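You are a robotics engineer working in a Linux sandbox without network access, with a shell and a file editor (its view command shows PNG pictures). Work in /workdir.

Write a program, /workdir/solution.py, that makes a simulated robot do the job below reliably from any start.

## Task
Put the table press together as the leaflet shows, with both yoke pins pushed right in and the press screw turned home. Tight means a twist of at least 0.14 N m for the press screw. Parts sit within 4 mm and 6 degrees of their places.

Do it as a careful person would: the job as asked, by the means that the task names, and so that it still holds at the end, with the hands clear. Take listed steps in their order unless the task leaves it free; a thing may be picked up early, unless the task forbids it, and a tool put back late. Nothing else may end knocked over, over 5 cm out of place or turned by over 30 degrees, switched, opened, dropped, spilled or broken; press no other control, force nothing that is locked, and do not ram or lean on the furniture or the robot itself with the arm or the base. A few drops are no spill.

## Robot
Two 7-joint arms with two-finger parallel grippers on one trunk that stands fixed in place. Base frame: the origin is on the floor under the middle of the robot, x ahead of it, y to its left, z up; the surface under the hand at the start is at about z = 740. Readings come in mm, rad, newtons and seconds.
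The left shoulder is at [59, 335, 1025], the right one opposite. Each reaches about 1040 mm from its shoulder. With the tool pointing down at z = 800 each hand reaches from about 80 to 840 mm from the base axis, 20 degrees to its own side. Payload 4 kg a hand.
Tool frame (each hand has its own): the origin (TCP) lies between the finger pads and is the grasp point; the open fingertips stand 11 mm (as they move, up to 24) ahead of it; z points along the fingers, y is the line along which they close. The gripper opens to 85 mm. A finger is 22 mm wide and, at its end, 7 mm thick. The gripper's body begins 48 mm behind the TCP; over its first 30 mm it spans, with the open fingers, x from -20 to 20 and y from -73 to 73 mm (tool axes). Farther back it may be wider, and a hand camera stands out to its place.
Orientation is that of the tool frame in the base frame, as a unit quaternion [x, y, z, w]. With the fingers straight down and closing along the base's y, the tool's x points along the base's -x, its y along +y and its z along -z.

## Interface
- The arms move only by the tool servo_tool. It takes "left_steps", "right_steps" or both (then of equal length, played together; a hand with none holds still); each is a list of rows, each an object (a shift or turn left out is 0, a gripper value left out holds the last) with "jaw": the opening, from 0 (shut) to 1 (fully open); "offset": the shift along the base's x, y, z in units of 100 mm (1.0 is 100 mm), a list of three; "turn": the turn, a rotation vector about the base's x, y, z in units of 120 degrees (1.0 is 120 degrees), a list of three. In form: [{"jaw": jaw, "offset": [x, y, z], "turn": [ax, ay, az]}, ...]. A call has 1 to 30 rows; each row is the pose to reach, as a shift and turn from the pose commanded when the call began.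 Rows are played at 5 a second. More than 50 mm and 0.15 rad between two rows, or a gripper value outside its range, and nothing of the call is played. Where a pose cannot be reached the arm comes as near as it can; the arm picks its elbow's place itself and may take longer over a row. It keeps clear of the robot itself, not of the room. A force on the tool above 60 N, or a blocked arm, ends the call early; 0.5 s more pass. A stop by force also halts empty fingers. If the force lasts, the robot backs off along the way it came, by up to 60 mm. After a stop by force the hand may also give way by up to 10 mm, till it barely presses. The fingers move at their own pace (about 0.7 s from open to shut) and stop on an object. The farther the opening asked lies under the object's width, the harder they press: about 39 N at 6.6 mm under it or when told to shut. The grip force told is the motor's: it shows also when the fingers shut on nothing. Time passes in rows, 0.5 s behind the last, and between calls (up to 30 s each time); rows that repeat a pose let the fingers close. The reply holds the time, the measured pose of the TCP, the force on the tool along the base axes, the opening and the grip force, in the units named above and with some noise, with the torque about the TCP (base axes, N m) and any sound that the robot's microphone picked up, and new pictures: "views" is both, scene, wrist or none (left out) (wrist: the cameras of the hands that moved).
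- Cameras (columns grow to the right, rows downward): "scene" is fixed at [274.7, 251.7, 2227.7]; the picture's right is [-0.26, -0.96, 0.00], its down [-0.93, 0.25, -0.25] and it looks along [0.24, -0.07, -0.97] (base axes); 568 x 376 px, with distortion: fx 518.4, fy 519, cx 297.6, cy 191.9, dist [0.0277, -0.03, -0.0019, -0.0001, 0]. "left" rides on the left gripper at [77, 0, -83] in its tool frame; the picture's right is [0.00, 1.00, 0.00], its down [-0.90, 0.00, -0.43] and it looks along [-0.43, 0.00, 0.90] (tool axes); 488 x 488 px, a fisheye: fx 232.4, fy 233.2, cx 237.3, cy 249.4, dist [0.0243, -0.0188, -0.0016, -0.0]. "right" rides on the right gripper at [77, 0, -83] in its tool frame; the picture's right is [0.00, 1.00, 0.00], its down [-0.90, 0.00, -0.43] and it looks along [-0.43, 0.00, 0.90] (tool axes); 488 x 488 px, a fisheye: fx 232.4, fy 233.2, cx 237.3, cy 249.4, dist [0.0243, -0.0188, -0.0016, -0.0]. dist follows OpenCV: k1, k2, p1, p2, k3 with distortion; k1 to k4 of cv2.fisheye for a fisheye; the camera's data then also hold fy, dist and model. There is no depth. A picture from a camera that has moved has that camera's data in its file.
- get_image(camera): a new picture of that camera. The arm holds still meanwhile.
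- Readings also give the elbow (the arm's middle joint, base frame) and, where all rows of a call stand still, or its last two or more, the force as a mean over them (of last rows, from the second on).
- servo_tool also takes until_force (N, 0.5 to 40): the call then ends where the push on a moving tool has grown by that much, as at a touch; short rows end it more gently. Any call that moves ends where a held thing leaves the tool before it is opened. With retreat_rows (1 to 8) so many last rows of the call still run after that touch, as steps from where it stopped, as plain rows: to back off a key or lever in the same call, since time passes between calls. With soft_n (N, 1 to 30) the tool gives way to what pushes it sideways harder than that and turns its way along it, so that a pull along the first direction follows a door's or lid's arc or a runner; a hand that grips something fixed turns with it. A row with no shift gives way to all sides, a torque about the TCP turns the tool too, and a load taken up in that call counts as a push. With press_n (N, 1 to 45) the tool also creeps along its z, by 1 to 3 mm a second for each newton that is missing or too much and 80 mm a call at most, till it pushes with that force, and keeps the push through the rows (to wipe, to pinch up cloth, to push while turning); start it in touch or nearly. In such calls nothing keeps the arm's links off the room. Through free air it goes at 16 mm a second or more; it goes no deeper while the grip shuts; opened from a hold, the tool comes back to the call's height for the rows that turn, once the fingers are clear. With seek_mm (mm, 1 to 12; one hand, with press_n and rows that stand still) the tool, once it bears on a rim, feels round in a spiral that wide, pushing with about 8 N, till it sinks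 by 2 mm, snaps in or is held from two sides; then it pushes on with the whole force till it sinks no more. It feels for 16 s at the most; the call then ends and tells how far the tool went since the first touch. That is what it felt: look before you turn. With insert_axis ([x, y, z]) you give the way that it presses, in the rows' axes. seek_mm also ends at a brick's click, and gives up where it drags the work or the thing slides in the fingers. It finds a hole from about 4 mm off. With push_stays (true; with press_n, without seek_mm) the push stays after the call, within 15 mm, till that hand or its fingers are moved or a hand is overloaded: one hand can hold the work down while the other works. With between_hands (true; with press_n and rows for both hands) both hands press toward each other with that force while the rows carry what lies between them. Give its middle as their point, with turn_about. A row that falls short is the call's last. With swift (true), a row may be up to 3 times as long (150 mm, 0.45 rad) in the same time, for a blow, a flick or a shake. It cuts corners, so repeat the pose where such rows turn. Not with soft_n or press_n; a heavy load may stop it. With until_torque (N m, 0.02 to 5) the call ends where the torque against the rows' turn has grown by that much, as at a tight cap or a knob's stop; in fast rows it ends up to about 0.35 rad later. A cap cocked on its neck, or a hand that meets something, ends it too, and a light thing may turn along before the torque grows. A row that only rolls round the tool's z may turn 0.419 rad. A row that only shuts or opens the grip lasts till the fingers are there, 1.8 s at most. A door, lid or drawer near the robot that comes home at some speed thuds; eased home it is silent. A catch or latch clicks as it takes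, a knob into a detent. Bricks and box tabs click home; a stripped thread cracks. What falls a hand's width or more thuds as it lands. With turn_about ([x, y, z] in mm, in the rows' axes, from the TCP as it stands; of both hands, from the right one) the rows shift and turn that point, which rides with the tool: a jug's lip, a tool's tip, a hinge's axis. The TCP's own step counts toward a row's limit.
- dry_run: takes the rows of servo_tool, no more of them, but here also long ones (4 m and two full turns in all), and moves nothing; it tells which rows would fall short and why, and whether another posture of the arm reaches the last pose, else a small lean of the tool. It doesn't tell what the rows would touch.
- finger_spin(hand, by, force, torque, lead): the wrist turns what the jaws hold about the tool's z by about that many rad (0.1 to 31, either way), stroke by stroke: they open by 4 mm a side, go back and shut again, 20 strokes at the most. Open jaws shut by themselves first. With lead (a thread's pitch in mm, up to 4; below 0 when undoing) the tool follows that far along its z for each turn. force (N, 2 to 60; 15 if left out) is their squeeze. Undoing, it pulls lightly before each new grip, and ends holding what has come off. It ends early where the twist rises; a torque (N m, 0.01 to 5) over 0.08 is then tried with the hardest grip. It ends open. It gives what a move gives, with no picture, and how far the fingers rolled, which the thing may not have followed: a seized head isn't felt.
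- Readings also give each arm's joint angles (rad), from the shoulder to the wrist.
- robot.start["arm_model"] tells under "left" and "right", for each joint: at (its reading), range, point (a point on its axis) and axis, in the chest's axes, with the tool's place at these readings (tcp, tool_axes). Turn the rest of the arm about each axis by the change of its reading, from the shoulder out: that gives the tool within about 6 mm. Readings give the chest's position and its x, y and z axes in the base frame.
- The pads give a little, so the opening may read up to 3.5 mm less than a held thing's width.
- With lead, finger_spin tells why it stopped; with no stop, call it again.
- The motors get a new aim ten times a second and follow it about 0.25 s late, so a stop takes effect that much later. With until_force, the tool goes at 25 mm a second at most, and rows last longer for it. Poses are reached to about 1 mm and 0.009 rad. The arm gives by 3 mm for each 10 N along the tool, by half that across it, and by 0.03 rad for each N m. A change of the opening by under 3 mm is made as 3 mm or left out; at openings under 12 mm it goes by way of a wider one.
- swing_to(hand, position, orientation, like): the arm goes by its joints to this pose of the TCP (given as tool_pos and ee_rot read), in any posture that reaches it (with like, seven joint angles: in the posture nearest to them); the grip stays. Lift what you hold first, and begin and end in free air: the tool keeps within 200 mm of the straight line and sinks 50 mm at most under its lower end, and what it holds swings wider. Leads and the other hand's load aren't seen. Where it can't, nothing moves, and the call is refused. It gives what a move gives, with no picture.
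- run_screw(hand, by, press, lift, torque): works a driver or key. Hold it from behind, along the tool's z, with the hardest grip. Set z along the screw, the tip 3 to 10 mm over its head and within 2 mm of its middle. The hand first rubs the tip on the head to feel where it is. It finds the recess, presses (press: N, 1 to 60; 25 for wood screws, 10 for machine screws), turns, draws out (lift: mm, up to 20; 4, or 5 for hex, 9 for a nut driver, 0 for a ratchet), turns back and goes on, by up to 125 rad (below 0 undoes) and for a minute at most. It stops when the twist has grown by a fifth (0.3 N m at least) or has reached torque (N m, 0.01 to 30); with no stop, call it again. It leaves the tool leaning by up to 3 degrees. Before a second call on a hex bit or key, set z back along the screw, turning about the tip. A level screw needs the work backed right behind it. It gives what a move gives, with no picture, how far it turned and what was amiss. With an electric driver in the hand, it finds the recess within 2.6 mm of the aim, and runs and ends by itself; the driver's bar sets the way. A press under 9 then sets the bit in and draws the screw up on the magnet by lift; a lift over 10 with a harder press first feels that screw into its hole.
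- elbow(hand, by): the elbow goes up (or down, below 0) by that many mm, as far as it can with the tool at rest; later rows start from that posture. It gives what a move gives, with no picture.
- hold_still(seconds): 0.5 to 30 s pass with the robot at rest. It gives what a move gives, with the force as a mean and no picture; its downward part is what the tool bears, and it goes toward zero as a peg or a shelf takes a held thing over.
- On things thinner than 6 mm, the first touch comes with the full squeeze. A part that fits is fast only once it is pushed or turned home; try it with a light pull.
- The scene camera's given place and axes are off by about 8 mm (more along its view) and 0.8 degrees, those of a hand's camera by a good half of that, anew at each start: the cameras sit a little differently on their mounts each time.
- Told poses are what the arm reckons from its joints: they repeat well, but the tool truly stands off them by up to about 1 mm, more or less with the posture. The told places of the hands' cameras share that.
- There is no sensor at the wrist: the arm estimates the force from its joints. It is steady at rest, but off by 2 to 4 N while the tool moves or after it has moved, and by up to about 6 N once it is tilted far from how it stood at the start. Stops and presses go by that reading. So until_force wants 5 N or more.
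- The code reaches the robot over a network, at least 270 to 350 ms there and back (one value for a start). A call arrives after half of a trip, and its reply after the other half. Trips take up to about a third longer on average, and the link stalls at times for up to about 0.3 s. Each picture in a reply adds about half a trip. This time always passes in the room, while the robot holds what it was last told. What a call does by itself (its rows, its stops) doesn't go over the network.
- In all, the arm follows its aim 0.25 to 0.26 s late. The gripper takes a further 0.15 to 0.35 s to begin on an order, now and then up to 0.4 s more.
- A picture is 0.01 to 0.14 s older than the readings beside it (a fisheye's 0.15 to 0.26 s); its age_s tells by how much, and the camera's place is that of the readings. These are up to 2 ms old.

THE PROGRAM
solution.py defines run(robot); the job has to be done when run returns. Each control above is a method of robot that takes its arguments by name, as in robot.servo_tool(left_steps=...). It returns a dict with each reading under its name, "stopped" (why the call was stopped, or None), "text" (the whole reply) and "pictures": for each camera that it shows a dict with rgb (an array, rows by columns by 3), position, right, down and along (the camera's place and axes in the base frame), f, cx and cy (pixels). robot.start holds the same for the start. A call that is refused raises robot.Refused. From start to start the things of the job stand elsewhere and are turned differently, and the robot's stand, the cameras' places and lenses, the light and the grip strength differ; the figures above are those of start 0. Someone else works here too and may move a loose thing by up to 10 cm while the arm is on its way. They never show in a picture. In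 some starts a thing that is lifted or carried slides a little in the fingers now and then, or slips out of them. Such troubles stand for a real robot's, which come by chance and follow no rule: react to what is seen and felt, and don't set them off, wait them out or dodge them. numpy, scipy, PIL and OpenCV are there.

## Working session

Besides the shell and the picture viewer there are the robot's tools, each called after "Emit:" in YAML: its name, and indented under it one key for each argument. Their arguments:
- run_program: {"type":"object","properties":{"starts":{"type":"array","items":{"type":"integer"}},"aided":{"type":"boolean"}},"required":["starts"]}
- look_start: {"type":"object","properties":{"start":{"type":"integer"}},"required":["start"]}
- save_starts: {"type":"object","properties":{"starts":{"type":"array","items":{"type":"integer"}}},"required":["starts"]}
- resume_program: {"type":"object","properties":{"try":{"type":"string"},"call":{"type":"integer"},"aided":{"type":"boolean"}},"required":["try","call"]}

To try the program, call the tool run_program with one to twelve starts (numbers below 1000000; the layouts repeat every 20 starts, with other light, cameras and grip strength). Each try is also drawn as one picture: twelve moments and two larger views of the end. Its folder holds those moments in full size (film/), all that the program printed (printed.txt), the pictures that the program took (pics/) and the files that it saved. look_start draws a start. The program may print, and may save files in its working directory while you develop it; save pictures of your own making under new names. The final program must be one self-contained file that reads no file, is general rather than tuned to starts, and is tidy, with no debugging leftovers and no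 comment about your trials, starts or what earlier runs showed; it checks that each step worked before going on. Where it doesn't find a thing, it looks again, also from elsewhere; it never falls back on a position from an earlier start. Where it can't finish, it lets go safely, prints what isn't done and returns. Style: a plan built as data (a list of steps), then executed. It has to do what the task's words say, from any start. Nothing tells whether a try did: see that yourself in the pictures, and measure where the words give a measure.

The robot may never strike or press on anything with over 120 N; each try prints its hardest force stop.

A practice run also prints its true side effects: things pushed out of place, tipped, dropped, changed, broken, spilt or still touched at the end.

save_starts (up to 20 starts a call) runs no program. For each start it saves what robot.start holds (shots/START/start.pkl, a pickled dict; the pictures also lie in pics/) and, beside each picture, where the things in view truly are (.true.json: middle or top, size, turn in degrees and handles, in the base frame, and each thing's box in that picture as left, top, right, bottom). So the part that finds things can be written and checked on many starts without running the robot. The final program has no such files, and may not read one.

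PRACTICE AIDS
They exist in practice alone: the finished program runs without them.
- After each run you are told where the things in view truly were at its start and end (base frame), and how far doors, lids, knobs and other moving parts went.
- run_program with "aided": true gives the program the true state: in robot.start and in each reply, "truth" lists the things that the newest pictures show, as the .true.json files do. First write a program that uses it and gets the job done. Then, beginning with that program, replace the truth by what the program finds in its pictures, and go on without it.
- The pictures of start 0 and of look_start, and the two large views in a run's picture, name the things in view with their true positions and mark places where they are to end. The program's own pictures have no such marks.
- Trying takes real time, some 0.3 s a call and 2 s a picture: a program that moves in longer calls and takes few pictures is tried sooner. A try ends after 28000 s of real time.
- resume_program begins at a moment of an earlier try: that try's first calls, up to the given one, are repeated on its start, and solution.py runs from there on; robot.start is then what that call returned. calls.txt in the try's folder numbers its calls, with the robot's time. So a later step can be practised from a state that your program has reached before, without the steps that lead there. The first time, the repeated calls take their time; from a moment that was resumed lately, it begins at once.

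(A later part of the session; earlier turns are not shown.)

```bash
cd /workdir && wc -l src/* && ls dev && python3 dev/sumr.py 032 200 14 | head -250
```

```text
   119 src/10_geometry.py
    74 src/20_chain.py
    97 src/25_solids.py
   383 src/30_vision.py
   253 src/40_hand.py
    90 src/50_base.py
   444 src/60_parts.py
    95 src/65_stray.py
   216 src/70_bench.py
   236 src/75_jobs.py
   250 src/80_fit.py
    91 src/85_screw.py
    87 src/90_plan.py
  2435 total
build.sh
core.py
devtools.py
ed.py
embed.py
explib.py
fit0.py
fit1.py
geo.py
inject.py
kin.py
ld.py
m_hoop.py
m_pin.py
m_screw.py
m_self.py
m_stave.py
m_survey.py
m_yoke.py
mont.py
mount17.pkl
mount2.pkl
off.py
pinstat.py
stavestat.py
sumr.py
t_core.py
t_drag.py
t_drop.py
t_held.py
t_plan.py
t_rack.py
t_reg.py
t_state.py
t_stray.py
topdown.py
== 032_start136 stave:1,1,1,1,4,3,1,1,2,0,3,1,3 hoop:0,1 plate:1 yoke:1 pin:1,0 screw:0,1 swings 1 strokes 25 free 1 [['1.20', '-0.02']]
    SLIP stave [531. -66. 932.] yaw 112 lean [-0. -0.] from [531.2  -66.21 796.  ]
    stray found stave [531. -65. 795.] [0. 0. 1.]
    T the hoop is not where it was
    SLIP pin [416.   3. 994.] yaw -9 lean [ 0. -8.] from [ 443.09 -177.22  758.  ]
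    stray found pin [537. -29. 748.] [ 1.    0.01 -0.  ]
    stray found pin [ 724. -253.  758.] [-0.11 -0.99  0.09]
    T the pin is not felt where it was seen
    DETOUR pin right cost 193 93 w 72.0 take [ 674. -333.  770.] yaw -178 lean [0. 0.] put [ 565. -156.  760.] yaw -45 lean [-0. -0.]
    T the fingers missed the pin: they stood 0.0 mm apart
    T the pin is not felt where it was seen
    DETOUR pin left cost 228 93 w 72.0 take [491. -39. 772.] yaw 110 lean [-7. 19.] put [676. 114. 760.] yaw 135 lean [-0. -0.]
    T the left arm cannot follow to [497. -52. 819.]
    DETOUR pin right cost 254 93 w 72.0 take [491. -39. 772.] yaw 110 lean [-7. 19.] put [680. 112. 762.] yaw 90 lean [-0. 20.]
    T the fingers missed the pin: they stood 85.6 mm apart
== 032_start137 stave:1,1,1,1,1,1,1,1,1,1,0,1,1 hoop:0,1 plate:1 yoke:1 pin:0,0,4 screw:0,0,0,0,0,0,12 swings 1 strokes 24 free 0 [['0.85', '-0.05']]
    SLIP stave [ 371. -103.  932.] yaw -98 lean [ 0. -0.] from [ 364.86 -141.42  796.  ]
    stray found stave [340.  -2. 746.] [-0.26  0.97  0.  ]
    DETOUR stave left cost 150 48 w 26.0 take [351. -46. 768.] yaw 105 lean [-6. 24.] put [600. 123. 836.] yaw 90 lean [  0. -65.]
    stray found stave [601. 101. 790.] [ 0. -0.  1.]
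    SLIP AT SEAT hoop [403.  30. 949.] yaw 147 lean [0. 0.]
    T the hoop is felt -3.9 mm off its place
    stray found hoop [441. 120. 863.] [0.02 0.69 0.73]
    SLIP pin [ 385. -159.  930.] yaw -5 lean [0. 7.] from [ 420.79 -224.67  758.  ]
    T the left arm cannot reach [ 350.  -52. 1123.]
    stray found pin [ 413. -268.  757.] [ 0.99 -0.13 -0.  ]
    DETOUR pin left cost 205 93 w 72.0 take [421. 224. 772.] yaw -91 lean [ -0. -20.] put [615. 135. 760.] yaw -135 lean [-0.  0.]
    stray found pin [467. 223. 759.] [-0.97  0.08 -0.22]
    T the fingers missed the pin: they stood 86.4 mm apart
    DETOUR pin left cost 152 32 w 16.0 take [495. 221. 792.] yaw 175 lean [ 1. -2.] put [620. 176. 774.] yaw -90 lean [  0. -12.]
== 032_start138 stave:1,1,1,0,1,1,1,1,1,1,1,1 hoop:0 plate:0 yoke:1 pin:0,1,3 screw:1 swings 1 strokes 25 free 0 [['0.89', '-0.07']]
    SLIP AT SEAT stave [384.  88. 995.] yaw 120 lean [-0.  0.]
    SLIP AT SEAT hoop [371. 120. 950.] yaw 90 lean [ 0. -0.]
    SLIP AT SEAT pressing plate [ 451.  123. 1004.] yaw 112 lean [-0. -0.]
    SLIP pin [362. -87. 814.] yaw -8 lean [-0. 13.] from [ 395.53 -242.92  758.  ]
    stray found pin [377. -84. 771.] [ 1.   -0.07  0.  ]
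== 032_start139 stave:1,1,1,1,2,0,1,3,1,3,3,1,1 hoop:0,1 plate:0,1 yoke:1 pin:0,0,3,0,0,0 screw:0,0,5 swings 2 strokes 24 free 0 [['0.89', '0.08']]
    SLIP AT SEAT stave [ 523.  225. 1015.] yaw 150 lean [0. 0.]
    T the stave is felt -4.2 mm off its place
    stray found stave [575. 296. 764.] [ 0.12 -0.94 -0.33]
    DETOUR stave left cost 114 26 w 26.0 take [572. 304. 774.] yaw 90 lean [ 11. -35.] put [641. 222. 801.] yaw 90 lean [ 0. 35.]
    stray found stave [640. 229. 790.] [ 0. -0.  1.]
    SLIP hoop [401. 304. 943.] yaw 121 lean [ 0. -0.] from [408.91 517.76 749.5 ]
    stray found hoop [455. 332. 792.] [-0.16  0.19  0.97]
    SLIP pressing plate [548. 411. 918.] yaw 174 lean [-0.  0.] from [565.24 485.31 786.5 ]
    stray found pressing plate [549. 420. 802.] [0.06 0.32 0.94]
    SLIP pin [410. -58. 815.] yaw -5 lean [-0. 10.] from [ 434.   -164.98  758.  ]
    stray found pin [421. -98. 748.] [ 0.99 -0.17  0.  ]
    DETOUR pin right cost 139 32 w 16.0 take [387. -83. 772.] yaw -7 lean [  9. -21.] put [682.  51. 773.] yaw 136 lean [-2. 15.]
    T the fingers missed the pin: they stood 0.0 mm apart
    DETOUR pin left cost 118 16 w 16.0 take [ 423. -133.  783.] yaw -4 lean [ 2. 20.] put [678.  79. 774.] yaw 180 lean [-0.  0.]
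== 032_start140 stave:1,4,1,1,1,1,0,1,4,6,1,11,1 hoop:0,1 plate:1 yoke:1 pin:0,1,1 screw:1 swings 1 strokes 24 free 0 [['0.74', '0.14']]
    SLIP stave [570. 295. 933.] yaw 102 lean [-0.  0.] from [553.39 326.66 796.  ]
    stray found stave [510. 273. 747.] [0.97 0.23 0.03]
    DETOUR stave right cost 157 48 w 26.0 take [465. 263. 769.] yaw 14 lean [26.  5.] put [635. 424. 836.] yaw -135 lean [46. 46.]
    stray found stave [655. 442. 790.] [ 0. -0.  1.]
    SLIP hoop [597. 385. 908.] yaw 130 lean [ 0. -0.] from [532.68 541.9  749.5 ]
    stray found hoop [551. 361. 762.] [-0.14  0.06  0.99]
    SLIP pin [504.  -3. 971.] yaw -0 lean [ 0. 20.] from [ 554.14 -181.94  758.  ]
    stray found pin [534.  23. 748.] [ 0.99 -0.12  0.  ]
    DETOUR pin right cost 127 16 w 16.0 take [515.  16. 773.] yaw -7 lean [ 2. 20.] put [736.  -8. 774.] yaw 90 lean [10.  0.]
    STOP servo_tool stopped in row 18 (right hand): the force on the tool passed its limit at 60 N (the readings are from after the stop); the commanded pose is now the measured one
    SLIP pin [738.  -6. 776.] yaw 90 lean [10.  0.] from [535.84  23.38 747.88]
    stray found pin [785.   7. 748.] [0.01 1.   0.  ]
    DETOUR pin left cost 138 12 w 16.0 take [777. -11. 771.] yaw 89 lean [20. -0.] put [765.  99. 772.] yaw 45 lean [ 7. -7.]
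    stray found pin [782. 109. 748.] [0.72 0.69 0.  ]
== 032_start141 stave:1,1,1,1,1,0,1,1,1,1,1,1,3 hoop:0,1 plate:0 yoke:1 pin:1,0,1 screw:3 swings 0 strokes 24 free 3 [['0.81', '0.01']]
    SLIP stave [567.  18. 883.] yaw 133 lean [ 0. -0.] from [579.64  -9.42 796.  ]
    stray found stave [538.  52. 776.] [-0.47  0.61  0.64]
    DETOUR stave left cost 129 32 w 26.0 take [539.  51. 789.] yaw 126 lean [-2.  4.] put [650. 141. 797.] yaw -90 lean [  0. -55.]
    stray found stave [650. 129. 790.] [-0. -0.  1.]
    SLIP hoop [394. 468. 856.] yaw 80 lean [-0.  0.] from [442.96 610.66 749.5 ]
    stray found hoop [455. 459. 764.] [-0.04  0.15  0.99]
    SLIP pressing plate [ 497.  189. 1004.] yaw 105 lean [-0. -0.] from [642.18 534.65 786.5 ]
    stray found pressing plate [490. 171. 849.] [ 0.08 -0.13 -0.99]
    stray found pressing plate [490. 171. 851.] [ 0.11  0.12 -0.99]
    stray found pressing plate [489. 170. 850.] [-0.15 -0.05 -0.99]
    stray found pressing plate [491. 171. 850.] [ 0.17  0.08 -0.98]
    stray found pressing plate [510. 170. 836.] [ 0.34  0.01 -0.94]
    stray found pressing plate [487. 170. 851.] [-0.24 -0.05 -0.97]
    T the pressing plate is not felt where it was seen
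== 032_start142 stave:1,1,3,2,1,1,1,1,0,1,1,1,3 hoop:1 plate:1 yoke:1 pin:1,0 screw:0,27 swings 0 strokes 24 free 0 [['0.43', '-0.07']]
    SLIP stave [ 494.  -10. 1015.] yaw 110 lean [ 0. -0.] from [ 494.7  -140.14  796.  ]
    stray found stave [543. -83. 748.] [-0.97 -0.26  0.01]
    stray found stave [584. -48. 746.] [-0.96 -0.27 -0.  ]
    DETOUR stave left cost 158 48 w 26.0 take [540. -60. 768.] yaw -165 lean [24.  7.] put [610. 102. 836.] yaw -90 lean [ -0. -65.]
    stray found stave [610.  79. 790.] [0. 0. 1.]
    SLIP pin [ 362. -121.  955.] yaw -0 lean [-0. 21.] from [ 400.98 -272.82  758.  ]
    stray found pin [ 438. -107.  748.] [1.   0.03 0.  ]
    DETOUR pin left cost 201 87 w 72.0 take [ 438. -102.  758.] yaw 92 lean [-0. 10.] put [615.  -6. 757.] yaw -135 lean [-0.  0.]
    T the fingers missed the pin: they stood 85.2 mm apart
    DETOUR pin right cost 181 93 w 72.0 take [ 439. -105.  771.] yaw 95 lean [-1. 10.] put [619.  -7. 760.] yaw -90 lean [-0. -0.]
    stray found pin [ 438. -109.  758.] [ 0.96 -0.05  0.28]
    T the pin is not where it was
    T the pin is not felt where it was seen
    DETOUR pin right cost 211 93 w 72.0 take [ 440. -109.  772.] yaw -84 lean [-3. 30.] put [626.  -0. 760.] yaw 180 lean [-0. -0.]
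== 032_start143 stave:1,1,1,1,1,1,1,1,1,1,0,1,1 hoop:1 plate:0,1 yoke:1 pin:1,0 screw:45,1 swings 1 strokes 24 free 0 [['0.57', '0.15']]
    SLIP stave [478.   1. 915.] yaw 77 lean [0. 0.] from [477.15   0.95 796.  ]
    stray found stave [477.   1. 796.] [ 0. -0.  1.]
    SLIP pressing plate [ 629.  282. 1000.] yaw -128 lean [12. 16.] from [759.96 648.64 786.5 ]
    stray found pressing plate [819. 328. 788.] [0. 0. 1.]
    SLIP pin [514.  39. 923.] yaw 165 lean [ 0. -9.] from [ 540.84 -171.71  758.  ]
    stray found pin [810. -48. 757.] [0.44 0.9  0.  ]
    T the pin is not felt where it was seen
    DETOUR pin left cost 232 39 w 16.0 take [792. 763. 779.] yaw -5 lean [36. -3.] put [617. 532. 769.] yaw -45 lean [ 25. -25.]
    T the pin is not where it was
    T the pin is not felt where it was seen
    DETOUR pin right cost 231 93 w 72.0 take [673.   3. 771.] yaw -102 lean [ 2. 10.] put [751.  69. 762.] yaw 180 lean [20. -0.]
    T the fingers missed the pin: they stood 0.0 mm apart
    T no hand can get at the pin
    DETOUR pin left cost 216 86 w 72.0 take [667. -40. 770.] yaw 173 lean [10. -1.] put [778. 201. 760.] yaw 135 lean [ 7. -7.]
== 032_start144 stave:3,1,1,3,1,1,3,3,1,1,1,0,1 hoop:1 plate:0,1 yoke:1 pin:1,0,0 screw:0,1 swings 1 strokes 26 free 1 [['1.29', '0.31']]
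    SLIP stave [417. 123. 990.] yaw 68 lean [-0.  0.] from [381.17 -11.11 796.  ]
    stray found stave [417. 123. 790.] [0. 0. 1.]
    SLIP pressing plate [567. 428. 948.] yaw 105 lean [0. 0.] from [607.27 541.15 786.5 ]
    stray found pressing plate [554. 428. 811.] [-0.  0.  1.]
    SLIP pin [411. 256. 994.] yaw 1 lean [  0. -16.] from [459.43 -87.48 758.  ]
    T the fingers missed the pin: they stood 0.0 mm apart
    stray found pin [546. 366. 757.] [-0.98  0.12 -0.13]
    DETOUR pin left cost 190 32 w 16.0 take [577. 356. 786.] yaw 175 lean [-3. 14.] put [671. 306. 774.] yaw -90 lean [ -0. -12.]
    T the fingers missed the pin: they stood 0.0 mm apart
    DETOUR pin left cost 155 16 w 16.0 take [556. 353. 783.] yaw -87 lean [-20.  -1.] put [671. 252. 774.] yaw 90 lean [0. 0.]
    T the fingers missed the pin: they stood 24.8 mm apart
    DETOUR pin left cost 235 93 w 72.0 take [576. 359. 772.] yaw 92 lean [  1. -20.] put [678. 270. 760.] yaw 180 lean [0. 0.]
    T the fingers missed the pin: they stood 85.6 mm apart
    DETOUR pin left cost 282 86 w 72.0 take [529. 368. 770.] yaw -89 lean [  0. -10.] put [681. 260. 760.] yaw -135 lean [ 0. -0.]
== 032_start145 stave:1,1,4,1,1,1,1,1,3,1,0,1 hoop:0,1 plate:0,1 yoke:1 pin:1,0,12 screw:1 swings 10 strokes 25 free 1 [['0.62', '0.10']]
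    SLIP stave [ 439.    3. 1015.] yaw 148 lean [-0. -0.] from [ 459.53 -145.35  796.  ]
    T no stave is to be seen
    DETOUR stave left cost 111 15 w 26.0 take [758. 649. 842.] yaw -171 lean [35.  5.] put [699. 483. 836.] yaw -90 lean [-0. 35.]
    T the stave is not where it was
    GAVEUP stand stave 12 in a slot
    SLIP hoop [570. 202. 943.] yaw 111 lean [-0.  0.] from [550.95 438.82 749.5 ]
    T no hoop is to be seen
    stray found hoop [501. 179. 823.] [0.04 0.89 0.46]
    T the pressing plate is not where it was
    SLIP AT SEAT pin [403. -52. 804.] yaw 0 lean [-0. 20.]
    T the pin is felt -4.7 mm off its place
    stray found pin [439. -54. 752.] [ 0.97  0.23 -0.  ]
== 032_start146 stave:1,1,1,5,1,1,1,1,1,0,1,1 hoop:0 plate:0,1 yoke:1 pin:0,1,4 screw:0,1 swings 2 strokes 25 free 1 [['0.72', '-0.09']]
    SLIP stave [ 458.  203. 1015.] yaw 140 lean [-0. -0.] from [454.92 456.4  796.  ]
    stray found stave [659. 271. 755.] [-0.98 -0.18  0.  ]
    DETOUR stave left cost 233 48 w 11.0 take [697. 278. 779.] yaw 10 lean [-10.  -2.] put [622. 559. 776.] yaw 180 lean [10. -0.]
    T the stave is not where it was
    T no stave is to be seen
    stray found stave [660. 243. 757.] [-0.99  0.12 -0.05]
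    T no stave is to be seen
    GAVEUP stand stave 12 in a slot
    SLIP AT SEAT hoop [456. 160. 950.] yaw 150 lean [ 0. -0.]
    T the pressing plate is not where it was
    SLIP AT SEAT pin [402.  96. 804.] yaw 0 lean [ 0. 20.]
    T the pin is felt -5.2 mm off its place
    stray found pin [435. 113. 749.] [ 1.   -0.    0.02]
    SLIP press screw [662.  68. 829.] yaw -142 lean [-9. 37.] from [745.18  14.41 752.91]
== 032_start147 stave:1,1,1,2,1,1,0,3,1,1,3,13,1 hoop:0,1 plate:0,1 yoke:1 pin:3,0,1 screw:3 swings 0 strokes 24 free 1 [['0.82', '-0.09']]
    SLIP stave [554. 287. 967.] yaw 53 lean [0. 0.] from [547.9  383.17 796.  ]
    stray found stave [606. 316. 754.] [-1.    0.03 -0.  ]
    stray found stave [656. 328. 746.] [ 1.   -0.05 -0.  ]
    stray found stave [707. 300. 746.] [ 0.97 -0.24 -0.  ]
    DETOUR stave left cost 175 60 w 26.0 take [692. 303. 768.] yaw 166 lean [34. -9.] put [720. 292. 805.] yaw -90 lean [ -0. -55.]
    stray found stave [721. 269. 790.] [-0. -0.  1.]
    SLIP hoop [645. 436. 873.] yaw 100 lean [-0.  0.] from [573.82 552.71 749.5 ]
    stray found hoop [583. 430. 769.] [0.02 0.24 0.97]
    SLIP pressing plate [ 652.  310. 1000.] yaw 99 lean [-3. -1.] from [762.23 562.89 786.5 ]
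    stray found pressing plate [686. 305. 801.] [-0.01 -0.3   0.95]
    SLIP pin [ 498. -156.  802.] yaw -25 lean [ 0. -1.] from [ 513.34 -185.79  758.  ]
    stray found pin [ 525. -166.  759.] [ 0.93 -0.36  0.  ]
```

```bash
cd /workdir && cat dev/build.sh && cat src/10_geometry.py src/20_chain.py src/25_solids.py
```

```text
#!/bin/bash
# build.sh [extra dev file | final]
cd /workdir; cat src/[0-9]*.py dev/devtools.py > dev/core.py
if [ "$1" = final ]; then cat src/[0-9]*.py | grep -v '# DEV$' > solution.py; else cat dev/core.py $1 > solution.py; fi
python3 -m py_compile solution.py
"""Puts the table press together: staves, hoop, plate, yoke, pins and screw.

Lengths are in mm and angles in degrees unless a name says otherwise.
A pose is a 4 x 4 matrix in the robot's base frame.
"""
import functools
import itertools
from dataclasses import dataclass, field, replace
from typing import Callable

import cv2
import numpy as np
from scipy.ndimage import map_coordinates
from scipy.optimize import least_squares, linear_sum_assignment
from scipy.spatial.transform import Rotation


class Failed(Exception):
    """A step did not work."""


class Slipped(Failed):
    """The part has left the fingers."""


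# ---------------------------------------------------------------- geometry

X, Y, Z = np.eye(3)
HERE = np.eye(4)


def unit(v):
    v = np.asarray(v, float)
    return v / (np.linalg.norm(v, axis=-1, keepdims=True) + 1e-12)


def length(v):
    return float(np.linalg.norm(v))


def wrap(angle, period=360.0):
    return (angle + period / 2) % period - period / 2


def rotation(rotvec):
    return cv2.Rodrigues(np.asarray(rotvec, float))[0]


def rotvec(matrix):
    return Rotation.from_matrix(matrix).as_rotvec()


def pose(position=(0, 0, 0), axes=None):
    result = np.eye(4)
    result[:3, 3] = position
    if axes is not None:
        result[:3, :3] = axes
    return result


def shift(x=0.0, y=0.0, z=0.0):
    return pose((x, y, z))


def turn(axis, angle):
    return pose(axes=rotation(np.radians(angle) * np.asarray(axis, float)))


def flat(x, y, z, yaw=0.0):
    """An upright pose."""
    return shift(x, y, z) @ turn(Z, yaw)


def frame(position, x_hint, z_axis):
    """The pose with this z axis, and with its x axis as near the hint as can be."""
    z_axis = unit(z_axis)
    y_axis = unit(np.cross(z_axis, x_hint))
    return pose(position, np.column_stack([np.cross(y_axis, z_axis), y_axis, z_axis]))


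def inverse(p):
    return pose(-p[:3, 3] @ p[:3, :3], p[:3, :3].T)


def apply(p, points):
    return np.asarray(points, float) @ p[:3, :3].T + p[:3, 3]


def nudged(p, step):
    """The pose shifted by step[:3] and turned by step[3:], both in its own axes."""
    return p @ pose(step[:3], rotation(np.radians(step[3:])))


def gap(a, b):
    """Distance and angle between two poses."""
    return length(a[:3, 3] - b[:3, 3]), np.degrees(length(rotvec(a[:3, :3].T @ b[:3, :3])))


def heading(v):
    return float(np.degrees(np.arctan2(v[1], v[0])))


def angle_between(a, b):
    return float(np.degrees(np.arccos(np.clip(unit(a) @ unit(b), -1, 1))))


FINGERS_DOWN = turn(Y, 180)


def tool_pose(position, yaw=0.0, lean=(0.0, 0.0)):
    """Fingers down, camera looking toward yaw, then the fingertips leant toward lean (x, y)."""
    return shift(*position) @ turn(np.array([lean[1], -lean[0], 0.0]), 1) @ turn(Z, yaw) @ FINGERS_DOWN


def yaw_and_lean(p):
    """The inverse of tool_pose."""
    lean = unit(p[:2, 2]) * angle_between(p[:3, 2], -Z)
    upright = turn(np.array([lean[1], -lean[0], 0.0]), -1) @ p
    return heading(-upright[:3, 0]), lean


# ---------------------------------------------------------------- the arms

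WRIST_BEHIND_TCP = 309.5
EASY_REACH = (300.0, 712.0)
UPPER_ARM, FOREARM = 421.0, 314.0
OTHER_ARM = 230.0               # how far the wrist keeps from the other shoulder
MAST, MAST_ROOM = np.array([-60.0, 0.0]), 130.0     # the post between the arms, and how far wrist and elbow keep from it


class Chain:
    """One arm's kinematics, to foresee which moves it can make."""

    def __init__(self, start, name):
        model = start["arm_model"][name]
        chest = pose(start["chest position"], np.array(start["chest axes"]).T)
        self.zero = np.array(model["at"])
        self.low, self.high = np.array(model["range"]).T
        self.points = apply(chest, model["point"])
        self.axes = unit(np.array(model["axis"]) @ chest[:3, :3].T)
        self.tool = chest @ frame(model["tcp"], model["tool_axes"][0], model["tool_axes"][2])
        self.shoulder = np.array([*self.points[0][:2], self.points[1][2]])

    def forward(self, joints):
        """The tool's pose, and each joint's point and axis."""
        axes, origin = np.eye(3), np.zeros(3)
        points, directions = np.empty((7, 3)), np.empty((7, 3))
        for i in range(7):
            points[i] = axes @ self.points[i] + origin
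            directions[i] = axes @ self.axes[i]
            axes = axes @ rotation(self.axes[i] * (joints[i] - self.zero[i]))
            origin = points[i] - axes @ self.points[i]
        return pose(origin, axes) @ self.tool, points, directions

    def follow(self, joints, poses):
        """The joint angles along a row of near poses; None if the arm cannot follow."""
        joints, track = np.array(joints, float), []
        for goal in poses:
            for _ in range(8):
                tool, points, axes = self.forward(joints)
                error = np.r_[(goal[:3, 3] - tool[:3, 3]) / 300, rotvec(goal[:3, :3] @ tool[:3, :3].T)]
                if length(error) < 0.004:
                    break
                jacobian = np.vstack([np.cross(axes, tool[:3, 3] - points).T / 300, axes.T])
                joints = joints + jacobian.T @ np.linalg.solve(jacobian @ jacobian.T + 1e-3 * np.eye(6), error)
            else:
                return None
            track.append(joints)
        return np.array(track)

    def room(self, joints):
        """How far, in rad, the joints stay from their ends."""
        return float(np.minimum(joints - self.low, self.high - joints).min())

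    def strain(self, tool):
        """By how many mm a pose lies outside the arm's easy reach."""
        wrist = tool[:3, 3] - WRIST_BEHIND_TCP * tool[:3, 2]
        distance = length(wrist - self.shoulder)
        if not EASY_REACH[0] <= distance <= EASY_REACH[1]:
            return max(distance - EASY_REACH[1], EASY_REACH[0] - distance)
        line = (wrist - self.shoulder) / distance
        along = (UPPER_ARM ** 2 - FOREARM ** 2 + distance ** 2) / (2 * distance)
        elbow = self.shoulder + along * line + np.sqrt(UPPER_ARM ** 2 - along ** 2) * unit(Z - line * line[2])
        return max(0.0, OTHER_ARM - length((wrist - self.shoulder * (1, -1, 1))[:2]),
                   MAST_ROOM - length(wrist[:2] - MAST), MAST_ROOM - length(elbow[:2] - MAST))

    def swivel(self, joints):
        """The elbow's angle from straight up, about the line from shoulder to wrist."""
        points = self.forward(joints)[1]
        line = unit(points[5] - self.shoulder)
        up = unit(Z - line * line[2])
        elbow = points[3] - self.shoulder
        return float(np.degrees(np.arctan2(np.cross(up, elbow) @ line, up @ elbow)))


# ---------------------------------------------------------------- keeping clear of things

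TABLE = 740.0


@dataclass
class Solid:
    """A box, or a cylinder about its z axis."""
    pose: np.ndarray
    half: tuple
    round: bool = False

    def distance(self, points):
        local = np.abs(apply(inverse(self.pose), points))
        beyond = local - self.half
        if self.round:
            beyond = np.column_stack([np.hypot(local[:, 0], local[:, 1]) - self.half[0], beyond[:, 2]])
        return np.linalg.norm(beyond.clip(0), axis=1) + np.minimum(beyond.max(1), 0)

    def entry(self, eye, points):
        """At what share of the way from the eye to each point the solid begins; infinite where it is missed."""
        way = (points - eye) @ self.pose[:3, :3]
        eye, way = apply(inverse(self.pose), eye), np.where(np.abs(way) < 1e-9, 1e-9, way)
        middle, half = -eye / way, self.half / np.abs(way)
        if self.round:
            square = (way[:, :2] ** 2).sum(1, keepdims=True)
            middle[:, :2] = -way[:, :2] @ eye[:2, None] / square
            half[:, :2] = np.sqrt((middle[:, :1] ** 2 - (eye[:2] @ eye[:2] - self.half[0] ** 2) / square).clip(0))
        enter, leave = (middle - half).max(1), (middle + half).min(1)
        return np.where((enter < leave) & (leave > 0), enter, np.inf)

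    def bounds(self):
        reach = np.abs(self.pose[:3, :3]) @ self.half
        return np.array([self.pose[:3, 3] - reach, self.pose[:3, 3] + reach])

    def moved(self, p):
        return Solid(p @ self.pose, self.half, self.round)

    def grown(self, margin):
        return Solid(self.pose, tuple(np.add(self.half, margin)), self.round)

    def points(self):
        """Points on its edges."""
        if self.round:
            ring = self.half[0] * np.array([(np.cos(a), np.sin(a)) for a in np.radians(np.arange(0, 360, 20))])
        else:
            corners = np.array([(1, 1), (1, -1), (-1, -1), (-1, 1), (1, 1)]) * self.half[:2]
            ring = np.vstack([np.linspace(a, b, int(length(b - a) / 15) + 1, endpoint=False)
                              for a, b in zip(corners, corners[1:])])
        heights = np.linspace(-self.half[2], self.half[2], int(self.half[2] / 8) + 2)
        return apply(self.pose, [(*xy, z) for xy in ring for z in heights])


def box(part, half_x, half_y, low, high):
    return Solid(part @ shift(z=(low + high) / 2), (half_x, half_y, (high - low) / 2))


def cylinder(part, radius, low, high):
    return Solid(part @ shift(z=(low + high) / 2), (radius, radius, (high - low) / 2), True)


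def fingertip(opening):
    """How far the fingertips stand ahead of the TCP."""
    return 24.5 - 57.0 * (1 - np.sqrt(1 - ((opening / 2 - 5) / 57.0) ** 2))


@functools.cache
def hand_points(opening):
    """Points on the outside of the gripper, its camera and the wrist, in the tool frame."""
    half, tip = opening / 2, fingertip(opening)
    profile = np.array([(19, 0, -48), (19, 14, -52), (19, half + 3, tip - 46), (11, half, tip - 38), (11, half, tip),
                        (11, half + 8, tip), (11, half + 8, tip - 34), (14, half + 14, tip - 42),
                        (14, half + 32, tip - 44), (14, 65 + opening / 8, -68 - 0.3 * opening), (19, 44, -100)])
    line = np.vstack([np.linspace(a, b, int(length(b - a) / 5) + 2) for a, b in zip(profile, profile[1:])])
    points = [line * (x, y, 1) for x in (-1, -0.5, 0, 0.5, 1) for y in (-1, 1)]
    points += [[(40 * np.cos(a), 40 * np.sin(a), z)] for a in np.arange(0, 6.28, 0.3) for z in range(-330, -100, 12)]
    for low, high in (((62, -17, -122), (104, 17, -86)), ((38, -48, -173), (80, 48, -149)), ((-58, -17, -126), (-35, 17, -86))):
        points.append(list(itertools.product(*(np.linspace(a, b, int((b - a) / 10) + 2) for a, b in zip(low, high)))))
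    return np.vstack(points)


def clearance(points, solids, enough=30.0):
    """The least distance of some points from these solids, as far as it is under enough."""
    least = enough
    if solids:
        lows, highs = np.array([solid.bounds for solid in solids]).transpose(1, 0, 2) + [[[-enough]], [[enough]]]
        points = points[points[:, 2] < highs[:, 2].max()]
        near = (highs > points.min(0, initial=np.inf)).all(1) & (lows < points.max(0, initial=-np.inf)).all(1)
        for k in np.flatnonzero(near):
            least = solids[k].distance(points[((points > lows[k]) & (points < highs[k])).all(1)]).min(initial=least)
    return float(least)


TABLE_TOP = box(flat(600, 100, TABLE), 2000, 2000, -200, 0)
```

```bash
cd /workdir && cat src/30_vision.py
```

```text
# ---------------------------------------------------------------- pictures

def finger_boxes(opening):
    """The gripper as boxes (low corner, high corner) in the tool frame."""
    half, tip = opening / 2, fingertip(opening)
    side = [((-11, half, tip - 38), (11, half + 7.5, tip)),
            ((-9, half, tip - 38), (9, half + 14, tip - 14)),
            ((-19, half + 1, -85), (19, half + 34, tip - 37)),
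            ((-19, max(7, half - 12), -85), (19, 63 + opening / 8, tip - 50))]
    mirrored = [((lo[0], -hi[1], lo[2]), (hi[0], -lo[1], hi[2])) for lo, hi in side]
    return np.array(side + mirrored + [((-20, -44, -150), (20, 44, -46))], float)


def rays_hit_boxes(eye, points, boxes):
    """For each point, whether a box stands between it and the eye."""
    way = (points - eye)[:, None, :]
    way = np.where(np.abs(way) < 1e-9, 1e-9, way)
    a, b = (boxes[:, 0] - eye) / way, (boxes[:, 1] - eye) / way
    enter, leave = np.minimum(a, b).max(-1), np.maximum(a, b).min(-1)
    return ((enter < leave) & (enter < 1) & (leave > 0)).any(-1)


def unhidden(eye, outline, solids):
    """The points of an outline that none of these solids hides from the eye."""
    for solid in solids:
        outline = outline[solid.entry(eye, outline[:, :3]) >= 1]
    return outline


class View:
    """A picture of a hand camera, with the pose of the tool that carried it."""

    def __init__(self, picture, tool, opening, mount):
        self.rgb = np.asarray(picture["rgb"], np.float32)
        self.smooth = cv2.GaussianBlur(self.rgb, (0, 0), 0.8)
        self.tool, self.opening, self.mount = tool, opening, mount
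        self.told = inverse(tool) @ frame(picture["position"], picture["right"], picture["along"])
        self.focal = np.array([picture["f"], picture.get("fy", picture["f"])])
        self.centre = np.array([picture["cx"], picture["cy"]])
        self.bend = np.asarray(picture["dist"], float)
        self.middle = (np.array(self.rgb.shape[1::-1]) - 1) / 2

    def camera(self, offset=None):
        """The camera's pose, with its mount's offset (mm and degrees) put right."""
        return self.tool @ nudged(self.told, self.mount.offset if offset is None else offset)

    @property
    def eye(self):
        return self.camera()[:3, 3]

    def pixels(self, local):
        """Where points given in the camera's own axes appear."""
        radius = np.hypot(local[..., 0], local[..., 1]) + 1e-9
        angle = np.arctan2(radius, local[..., 2])
        bent = angle * np.polyval([*self.bend[3::-1], 1.0], angle * angle)
        return local[..., :2] * (bent / radius)[..., None] * self.focal + self.centre

    def project(self, points):
        return self.pixels(apply(inverse(self.camera()), points))

    def shows(self, points, margin=1.5):
        """Which points lie in the picture and not behind the gripper."""
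        points = np.asarray(points, float)
        row, to_tool = points.reshape(-1, 3), inverse(self.tool)
        boxes = finger_boxes(self.opening) + margin * np.array([[-1], [1]])
        hidden = rays_hit_boxes(apply(to_tool, self.eye), apply(to_tool, row), boxes)
        uv = self.project(row)
        inside = (np.abs(uv - self.middle) < self.middle - 4).all(-1)
        inside &= np.linalg.norm((uv - self.centre) / self.focal, axis=-1) < 1.07
        return (inside & ~hidden).reshape(points.shape[:-1])

    def sight(self, solids, lookalikes):
        """For each pixel, how far the camera sees up to these solids; zero on the gripper and on lookalikes."""
        height, width = self.rgb.shape[:2]
        bent = (np.mgrid[0:width:2, 0:height:2].T.reshape(-1, 2) + 0.5 - self.centre) / self.focal
        angles = np.linspace(0, 1.6, 200)
        angle = np.interp(np.linalg.norm(bent, axis=1), angles * np.polyval([*self.bend[3::-1], 1.0], angles ** 2), angles)
        far = apply(self.camera(), 1000 * np.column_stack([unit(bent) * np.sin(angle)[:, None], np.cos(angle)]))
        share, eye = self.shows(far, margin=3).astype(float), self.eye
        for solid in solids:
            share = np.minimum(share, solid.entry(eye, far))
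        for solid in lookalikes:
            share[solid.entry(eye, far) < 1] = 0
        return 1000 * share.reshape(height // 2, width // 2).repeat(2, 0).repeat(2, 1).astype(np.float32)

    def colours(self, uv):
        """The white-balanced colours at these pixels."""
        row = uv.reshape(-1, 2)
        planes = [map_coordinates(self.rgb[..., c], row.T[::-1], order=3, mode="nearest", prefilter=False)
                  for c in range(3)]
        return np.stack(planes, -1).reshape(*uv.shape[:-1], 3) * self.mount.balance

    def chart(self, grid):
        """The picture laid onto a grid of points, and where it really shows them."""
        uv = self.project(grid).astype(np.float32)
        coarse = self.shows(grid[::3, ::3], margin=3).astype(np.float32)
        seen = cv2.resize(coarse, grid.shape[1::-1]) > 0.99
        return cv2.remap(self.smooth, uv[..., 0], uv[..., 1], cv2.INTER_LINEAR) * self.mount.balance, seen


@dataclass
class Mount:
    """What is learnt about a hand camera during the job."""
    offset: np.ndarray = field(default_factory=lambda: np.zeros(6))
    balance: np.ndarray = field(default_factory=lambda: np.ones(3, np.float32))


def level_grid(xs, ys, z, step):
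    """Points on a level plane; columns follow x and rows follow y."""
    x, y = np.meshgrid(np.arange(xs[0], xs[1], step), np.arange(ys[0], ys[1], step))
    return np.stack([x, y, np.full(x.shape, float(z))], -1)


def grid_around(centre, radius, z, step):
    return level_grid((centre[0] - radius, centre[0] + radius), (centre[1] - radius, centre[1] + radius), z, step)


def evidence(views, tint, grid, rises=(0.0,)):
    """How much of a tint all pictures show on a grid and at these heights above it."""
    total, count = 0.0, 0.0
    for view, rise in itertools.product(views, rises):
        rgb, seen = view.chart(grid + rise * Z)
        total, count = total + tint(rgb) * seen, count + seen
    return total / (count + 0.3 * len(rises))


def stencil_axes(radius, step, yaw):
    """Along and across coordinates of a square stencil that is turned by yaw."""
    n = int(radius / step)
    y, x = np.mgrid[-n:n + 1, -n:n + 1] * step
    c, s = np.cos(np.radians(yaw)), np.sin(np.radians(yaw))
    return x * c + y * s, y * c - x * s


def contrast_stencil(inside, outside):
    """Mean of the inside less mean of the outside."""
    return inside / inside.sum() - outside / outside.sum()


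def filtered(image, stencil):
    return cv2.filter2D(image.astype(np.float32), -1, stencil.astype(np.float32), borderType=cv2.BORDER_CONSTANT)


def peaks(layers, grid, count=1, apart=30.0):
    """Score, point and key of the best places in score maps, which come as pairs of key and map."""
    best, which, keys = np.full(grid.shape[:2], -np.inf), np.zeros(grid.shape[:2], int), []
    for key, scores in layers:
        which[scores > best] = len(keys)
        best = np.maximum(best, scores)
        keys.append(key)
    found = []
    for _ in range(count):
        at = np.unravel_index(best.argmax(), best.shape)
        found.append((float(best[at]), grid[at], keys[which[at]]))
        best[np.linalg.norm(grid - grid[at], axis=-1) < apart] = -np.inf
    return found


def best_match(image, grid, stencils):
    """Score, point and key of the stencil that suits the image best."""
    return peaks(((key, filtered(image, stencil)) for key, stencil in stencils), grid)[0]


def ramp(value, low, high):
    return np.clip((value - low) / (high - low), 0, 1)


def redness(rgb):
    r, g, b = rgb[..., 0], rgb[..., 1], rgb[..., 2]
    return ramp((r - g) / (r + g + 12), 0.14, 0.22) * ramp((g - b) / (r - g + 1).clip(1), 0.45, 0.25)


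def lightness(rgb):
    return np.log((rgb.mean(-1) + 10) / 160)


def greyness(rgb):
    return ramp(np.ptp(rgb, axis=-1) / (rgb.max(-1) + 30), 0.2, 0.1)


def blackness(rgb):
    return ramp(rgb.mean(-1), 125, 65) * ramp((rgb[..., 0] - rgb[..., 2]) / (rgb[..., 0] + 20), 0.18, 0.08)


def woodiness(rgb):
    return ramp((rgb[..., 0] - rgb[..., 2]) / (rgb.max(-1) + 30), 0.04, 0.15)


def grain(rgb):
    """A chart's edges as complex numbers: their strength, and twice the direction across them."""
    light = lightness(rgb).astype(np.float32)
    slope = (cv2.Sobel(light, -1, 1, 0) + 1j * cv2.Sobel(light, -1, 0, 1)) / 8
    return ramp(np.abs(slope), 0.012, 0.07) * np.exp(2j * np.angle(slope))


def bright_red(rgb):
    return rgb[..., 0] / 100


def edginess(rgb):
    return cv2.GaussianBlur(np.abs(grain(rgb)), (0, 0), 0.8)


def glint(rgb):
    """Grey with much light and dark close together, as on chrome."""
    light = lightness(rgb).astype(np.float32)
    near = np.ones((7, 7), np.uint8)
    return ramp(cv2.dilate(light, near) - cv2.erode(light, near), 0.15, 0.7) * greyness(rgb)


def oakness(rgb):
    r, g, b = rgb[..., 0], rgb[..., 1], rgb[..., 2]
    return ramp((g - b) / (g + b + 14), 0.13, 0.24) * ramp((r - g) / (r + g + 12), 0.5, 0.38) * ramp(r - g, 0, 8)


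def greenness(rgb):
    r, g, b = rgb[..., 0], rgb[..., 1], rgb[..., 2]
    return ramp((g - r) / (g + r + 24), 0.02, 0.07) * ramp((g - b) / (g + b + 24), -0.02, 0.01)


# ---------------------------------------------------------------- fitting outlines to pictures
# An outline is an array with a row for each edge point: the point, the edge's direction,
# and the direction in which the part's own colour lies.

def straight_edge(a, b, inward, spacing=4.0, trim=2.0):
    a, b = np.asarray(a, float), np.asarray(b, float)
    span = length(b - a)
    count = max(1, int((span - 2 * trim) / spacing) + 1)
    along = np.linspace(trim, span - trim, count) if count > 1 else np.array([span / 2])
    direction = (b - a) / span
    return np.hstack([a + along[:, None] * direction, np.tile([*direction, *inward], (count, 1))])


def round_edge(radius, z, angles, inward=-1.0):
    c, s = np.cos(np.radians(angles)), np.sin(np.radians(angles))
    zero = np.zeros_like(c)
    return np.column_stack([radius * c, radius * s, zero + z, -s, c, zero, inward * c, inward * s, zero])


def rectangle_edges(half_x, half_y, z, inward=-1.0, spacing=4.0):
    return np.vstack([straight_edge((s * half_x, -half_y, z), (s * half_x, half_y, z), inward * s * X, spacing)
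                      for s in (1, -1)] +
                     [straight_edge((-half_x, s * half_y, z), (half_x, s * half_y, z), inward * s * Y, spacing)
                      for s in (1, -1)])


def moved(p, outline):
    return np.hstack([apply(p, outline[:, :3]), outline[:, 3:6] @ p[:3, :3].T, outline[:, 6:] @ p[:3, :3].T])


def box_outline(eye, low, high, spacing=(4.0, 4.0, 4.0), rounding=0.0):
    """The edges of a box that stand against the background."""
    corners, edges = np.array([low, high], float), []
    facing = [[eye[k] < low[k], eye[k] > high[k]] for k in range(3)]
    for along in range(3):
        j, k = (along + 1) % 3, (along + 2) % 3
        for side_j, side_k in itertools.product((0, 1), repeat=2):
            if facing[j][side_j] != facing[k][side_k]:
                a, inward, direction = np.zeros(3), np.zeros(3), np.eye(3)[along]
                a[j], a[k] = corners[side_j, j], corners[side_k, k]
                inward[j], inward[k] = 1 - 2 * side_j, 1 - 2 * side_k
                normal = unit(np.cross(direction, eye - a))
                normal *= np.sign(normal @ inward)
                a += rounding * (inward - normal)
                edges.append(straight_edge(a + low[along] * direction, a + high[along] * direction, normal,
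                                           spacing[along], 2.0 + rounding / 2))
    return np.vstack(edges)


def cylinder_outline(eye, radius, low, high, ends=(True, True), spacing=3.0):
    """The edges of a cylinder about the z axis that stand against the background."""
    toward = heading(eye)
    half = np.degrees(np.arccos(min(1.0, radius / max(length(eye[:2]), 1e-6))))
    edges = [np.zeros((0, 9))]
    if half > 5:
        for side in (toward - half, toward + half):
            out = turn(Z, side)[:3, 0]
            edges.append(straight_edge(radius * out + low * Z, radius * out + high * Z, -out, spacing))
    angles = np.arange(0, 360, min(30.0, np.degrees(spacing / radius)))
    near = np.abs(wrap(angles - toward)) < half
    for wanted, z, sign in ((ends[0], low, -1), (ends[1], high, 1)):
        if wanted:
            rim = round_edge(radius, z, angles[~near if (eye[2] - z) * sign > 0 else near])
            rim[:, 8] = -sign
            edges.append(rim)
    return np.vstack(edges)


@dataclass
class Marks:
    """Where a picture shows the points of an outline."""
    points: np.ndarray
    uv: np.ndarray
    normals: np.ndarray
    crispness: np.ndarray
    expected: int

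    def misses(self, view, to_camera):
        return ((view.pixels(apply(to_camera, self.points)) - self.uv) * self.normals).sum(-1)


def find_edges(view, part, outline, reach, tint, camera=None):
    """Looks up to reach pixels to both sides of each outline point for the real edge."""
    outline = outline[view.shows(apply(part, outline[:, :3]))]
    to_camera = inverse(view.camera() if camera is None else camera) @ part
    uv, ahead, inside = (view.pixels(apply(to_camera, outline[:, :3] + 0.1 * step))
                         for step in (0.0, outline[:, 3:6], outline[:, 6:]))
    along = unit(ahead - uv)
    normals = along[:, ::-1] * [-1, 1]
    normals = normals * np.where(((inside - uv) * normals).sum(-1) < 0, -1, 1)[:, None]
    steps = np.arange(-reach - 2, reach + 2.01, 0.25)
    line = uv[:, None] + steps[:, None] * normals[:, None]
    profile = sum(view.colours(line + k * along[:, None]) for k in (-1, 0, 1)) / 3
    light = (profile.clip(0) / 255) ** 1.6
    slope = np.linalg.norm(light[:, 11:-5] - light[:, 5:-11], axis=-1)
    steps = steps[8:-8]
    score = slope * np.exp(-0.5 * (steps / (1.2 * reach)) ** 2)
    contrast = np.linalg.norm(profile[:, 11:-5] - profile[:, 5:-11], axis=-1)
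    usable = contrast > 5
    if tint is not None:
        own = tint(profile)
        change = own[:, 16:] - own[:, :-16]
        score, usable = score * np.clip(change, 0, 0.7), usable & (change > 0.08)
    usable[:, 1:-1] &= (slope[:, 1:-1] >= slope[:, :-2]) & (slope[:, 1:-1] >= slope[:, 2:])
    usable[:, [0, -1]] = False
    found = usable.any(-1)
    rows = np.flatnonzero(found)
    peak = np.where(usable, score, -1).argmax(-1)[found]
    a, b, c = (slope[rows, peak + k] for k in (-1, 0, 1))
    offset = steps[peak] + 0.25 * (a - c) / (2 * (a - 2 * b + c) - 1e-12)
    return Marks(outline[found, :3], uv[found] + offset[:, None] * normals[found], normals[found],
                 ramp(contrast[rows, peak], 6, 22), len(outline))


def robust_solve(misses, spread, start, scale):
    """Gauss-Newton on pixel misses that heeds outliers little, with a prior of this spread about zero."""
    value, spread = np.array(start, float), np.asarray(spread, float)
    free = np.flatnonzero(spread > 0)
    for _ in range(5):
        now = misses(value)
        slopes = np.column_stack([(misses(value + 0.01 * np.eye(len(value))[k]) - now) / 0.01 for k in free])
        weighted = slopes.T / (1 + (now / scale) ** 2)
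        prior = 1 / spread[free] ** 2
        value[free] -= np.linalg.solve(weighted @ slopes + np.diag(prior), weighted @ now + prior * value[free])
    return value


@dataclass
class Fit:
    pose: np.ndarray
    share: float        # of the outline's points in view, those that were found in their place
    count: int          # how many these are
    crisp: float        # the same share, with faint edges counting less

    @property
    def weight(self):
        return self.count * self.crisp ** 2


def fit_outline(views, model, guess, spread, tint=None, reaches=(4, 2.5, 1.5), carried=False):
    """Fits a part's pose to pictures. model(eye) gives its outline as seen from a point in its own frame.

    spread tells how far the guess may be off along and about the part's axes.
    A carried part's pose is given and returned in the frame of the tool that took the pictures.
    """
    step = np.zeros(6)
    holders = [view.tool if carried else np.eye(4) for view in views]
    cameras = [inverse(view.camera()) @ holder for view, holder in zip(views, holders)]
    for reach in reaches:
        parts = [holder @ nudged(guess, step) for holder in holders]
        marks = [find_edges(view, part, model(apply(inverse(part), view.eye)), reach, tint)
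                 for view, part in zip(views, parts)]

        def misses(trial):
            part = nudged(guess, trial)
            return np.concatenate([m.misses(v, c @ part) for m, v, c in zip(marks, views, cameras)])

        step = robust_solve(misses, spread, step, reach / 3.5)
    hits, expected = np.abs(misses(step)) < 0.8, max(1, sum(m.expected for m in marks))
    crispness = np.concatenate([m.crispness for m in marks])
    return Fit(nudged(guess, step), hits.sum() / expected, int(hits.sum()), hits @ crispness / expected)
```

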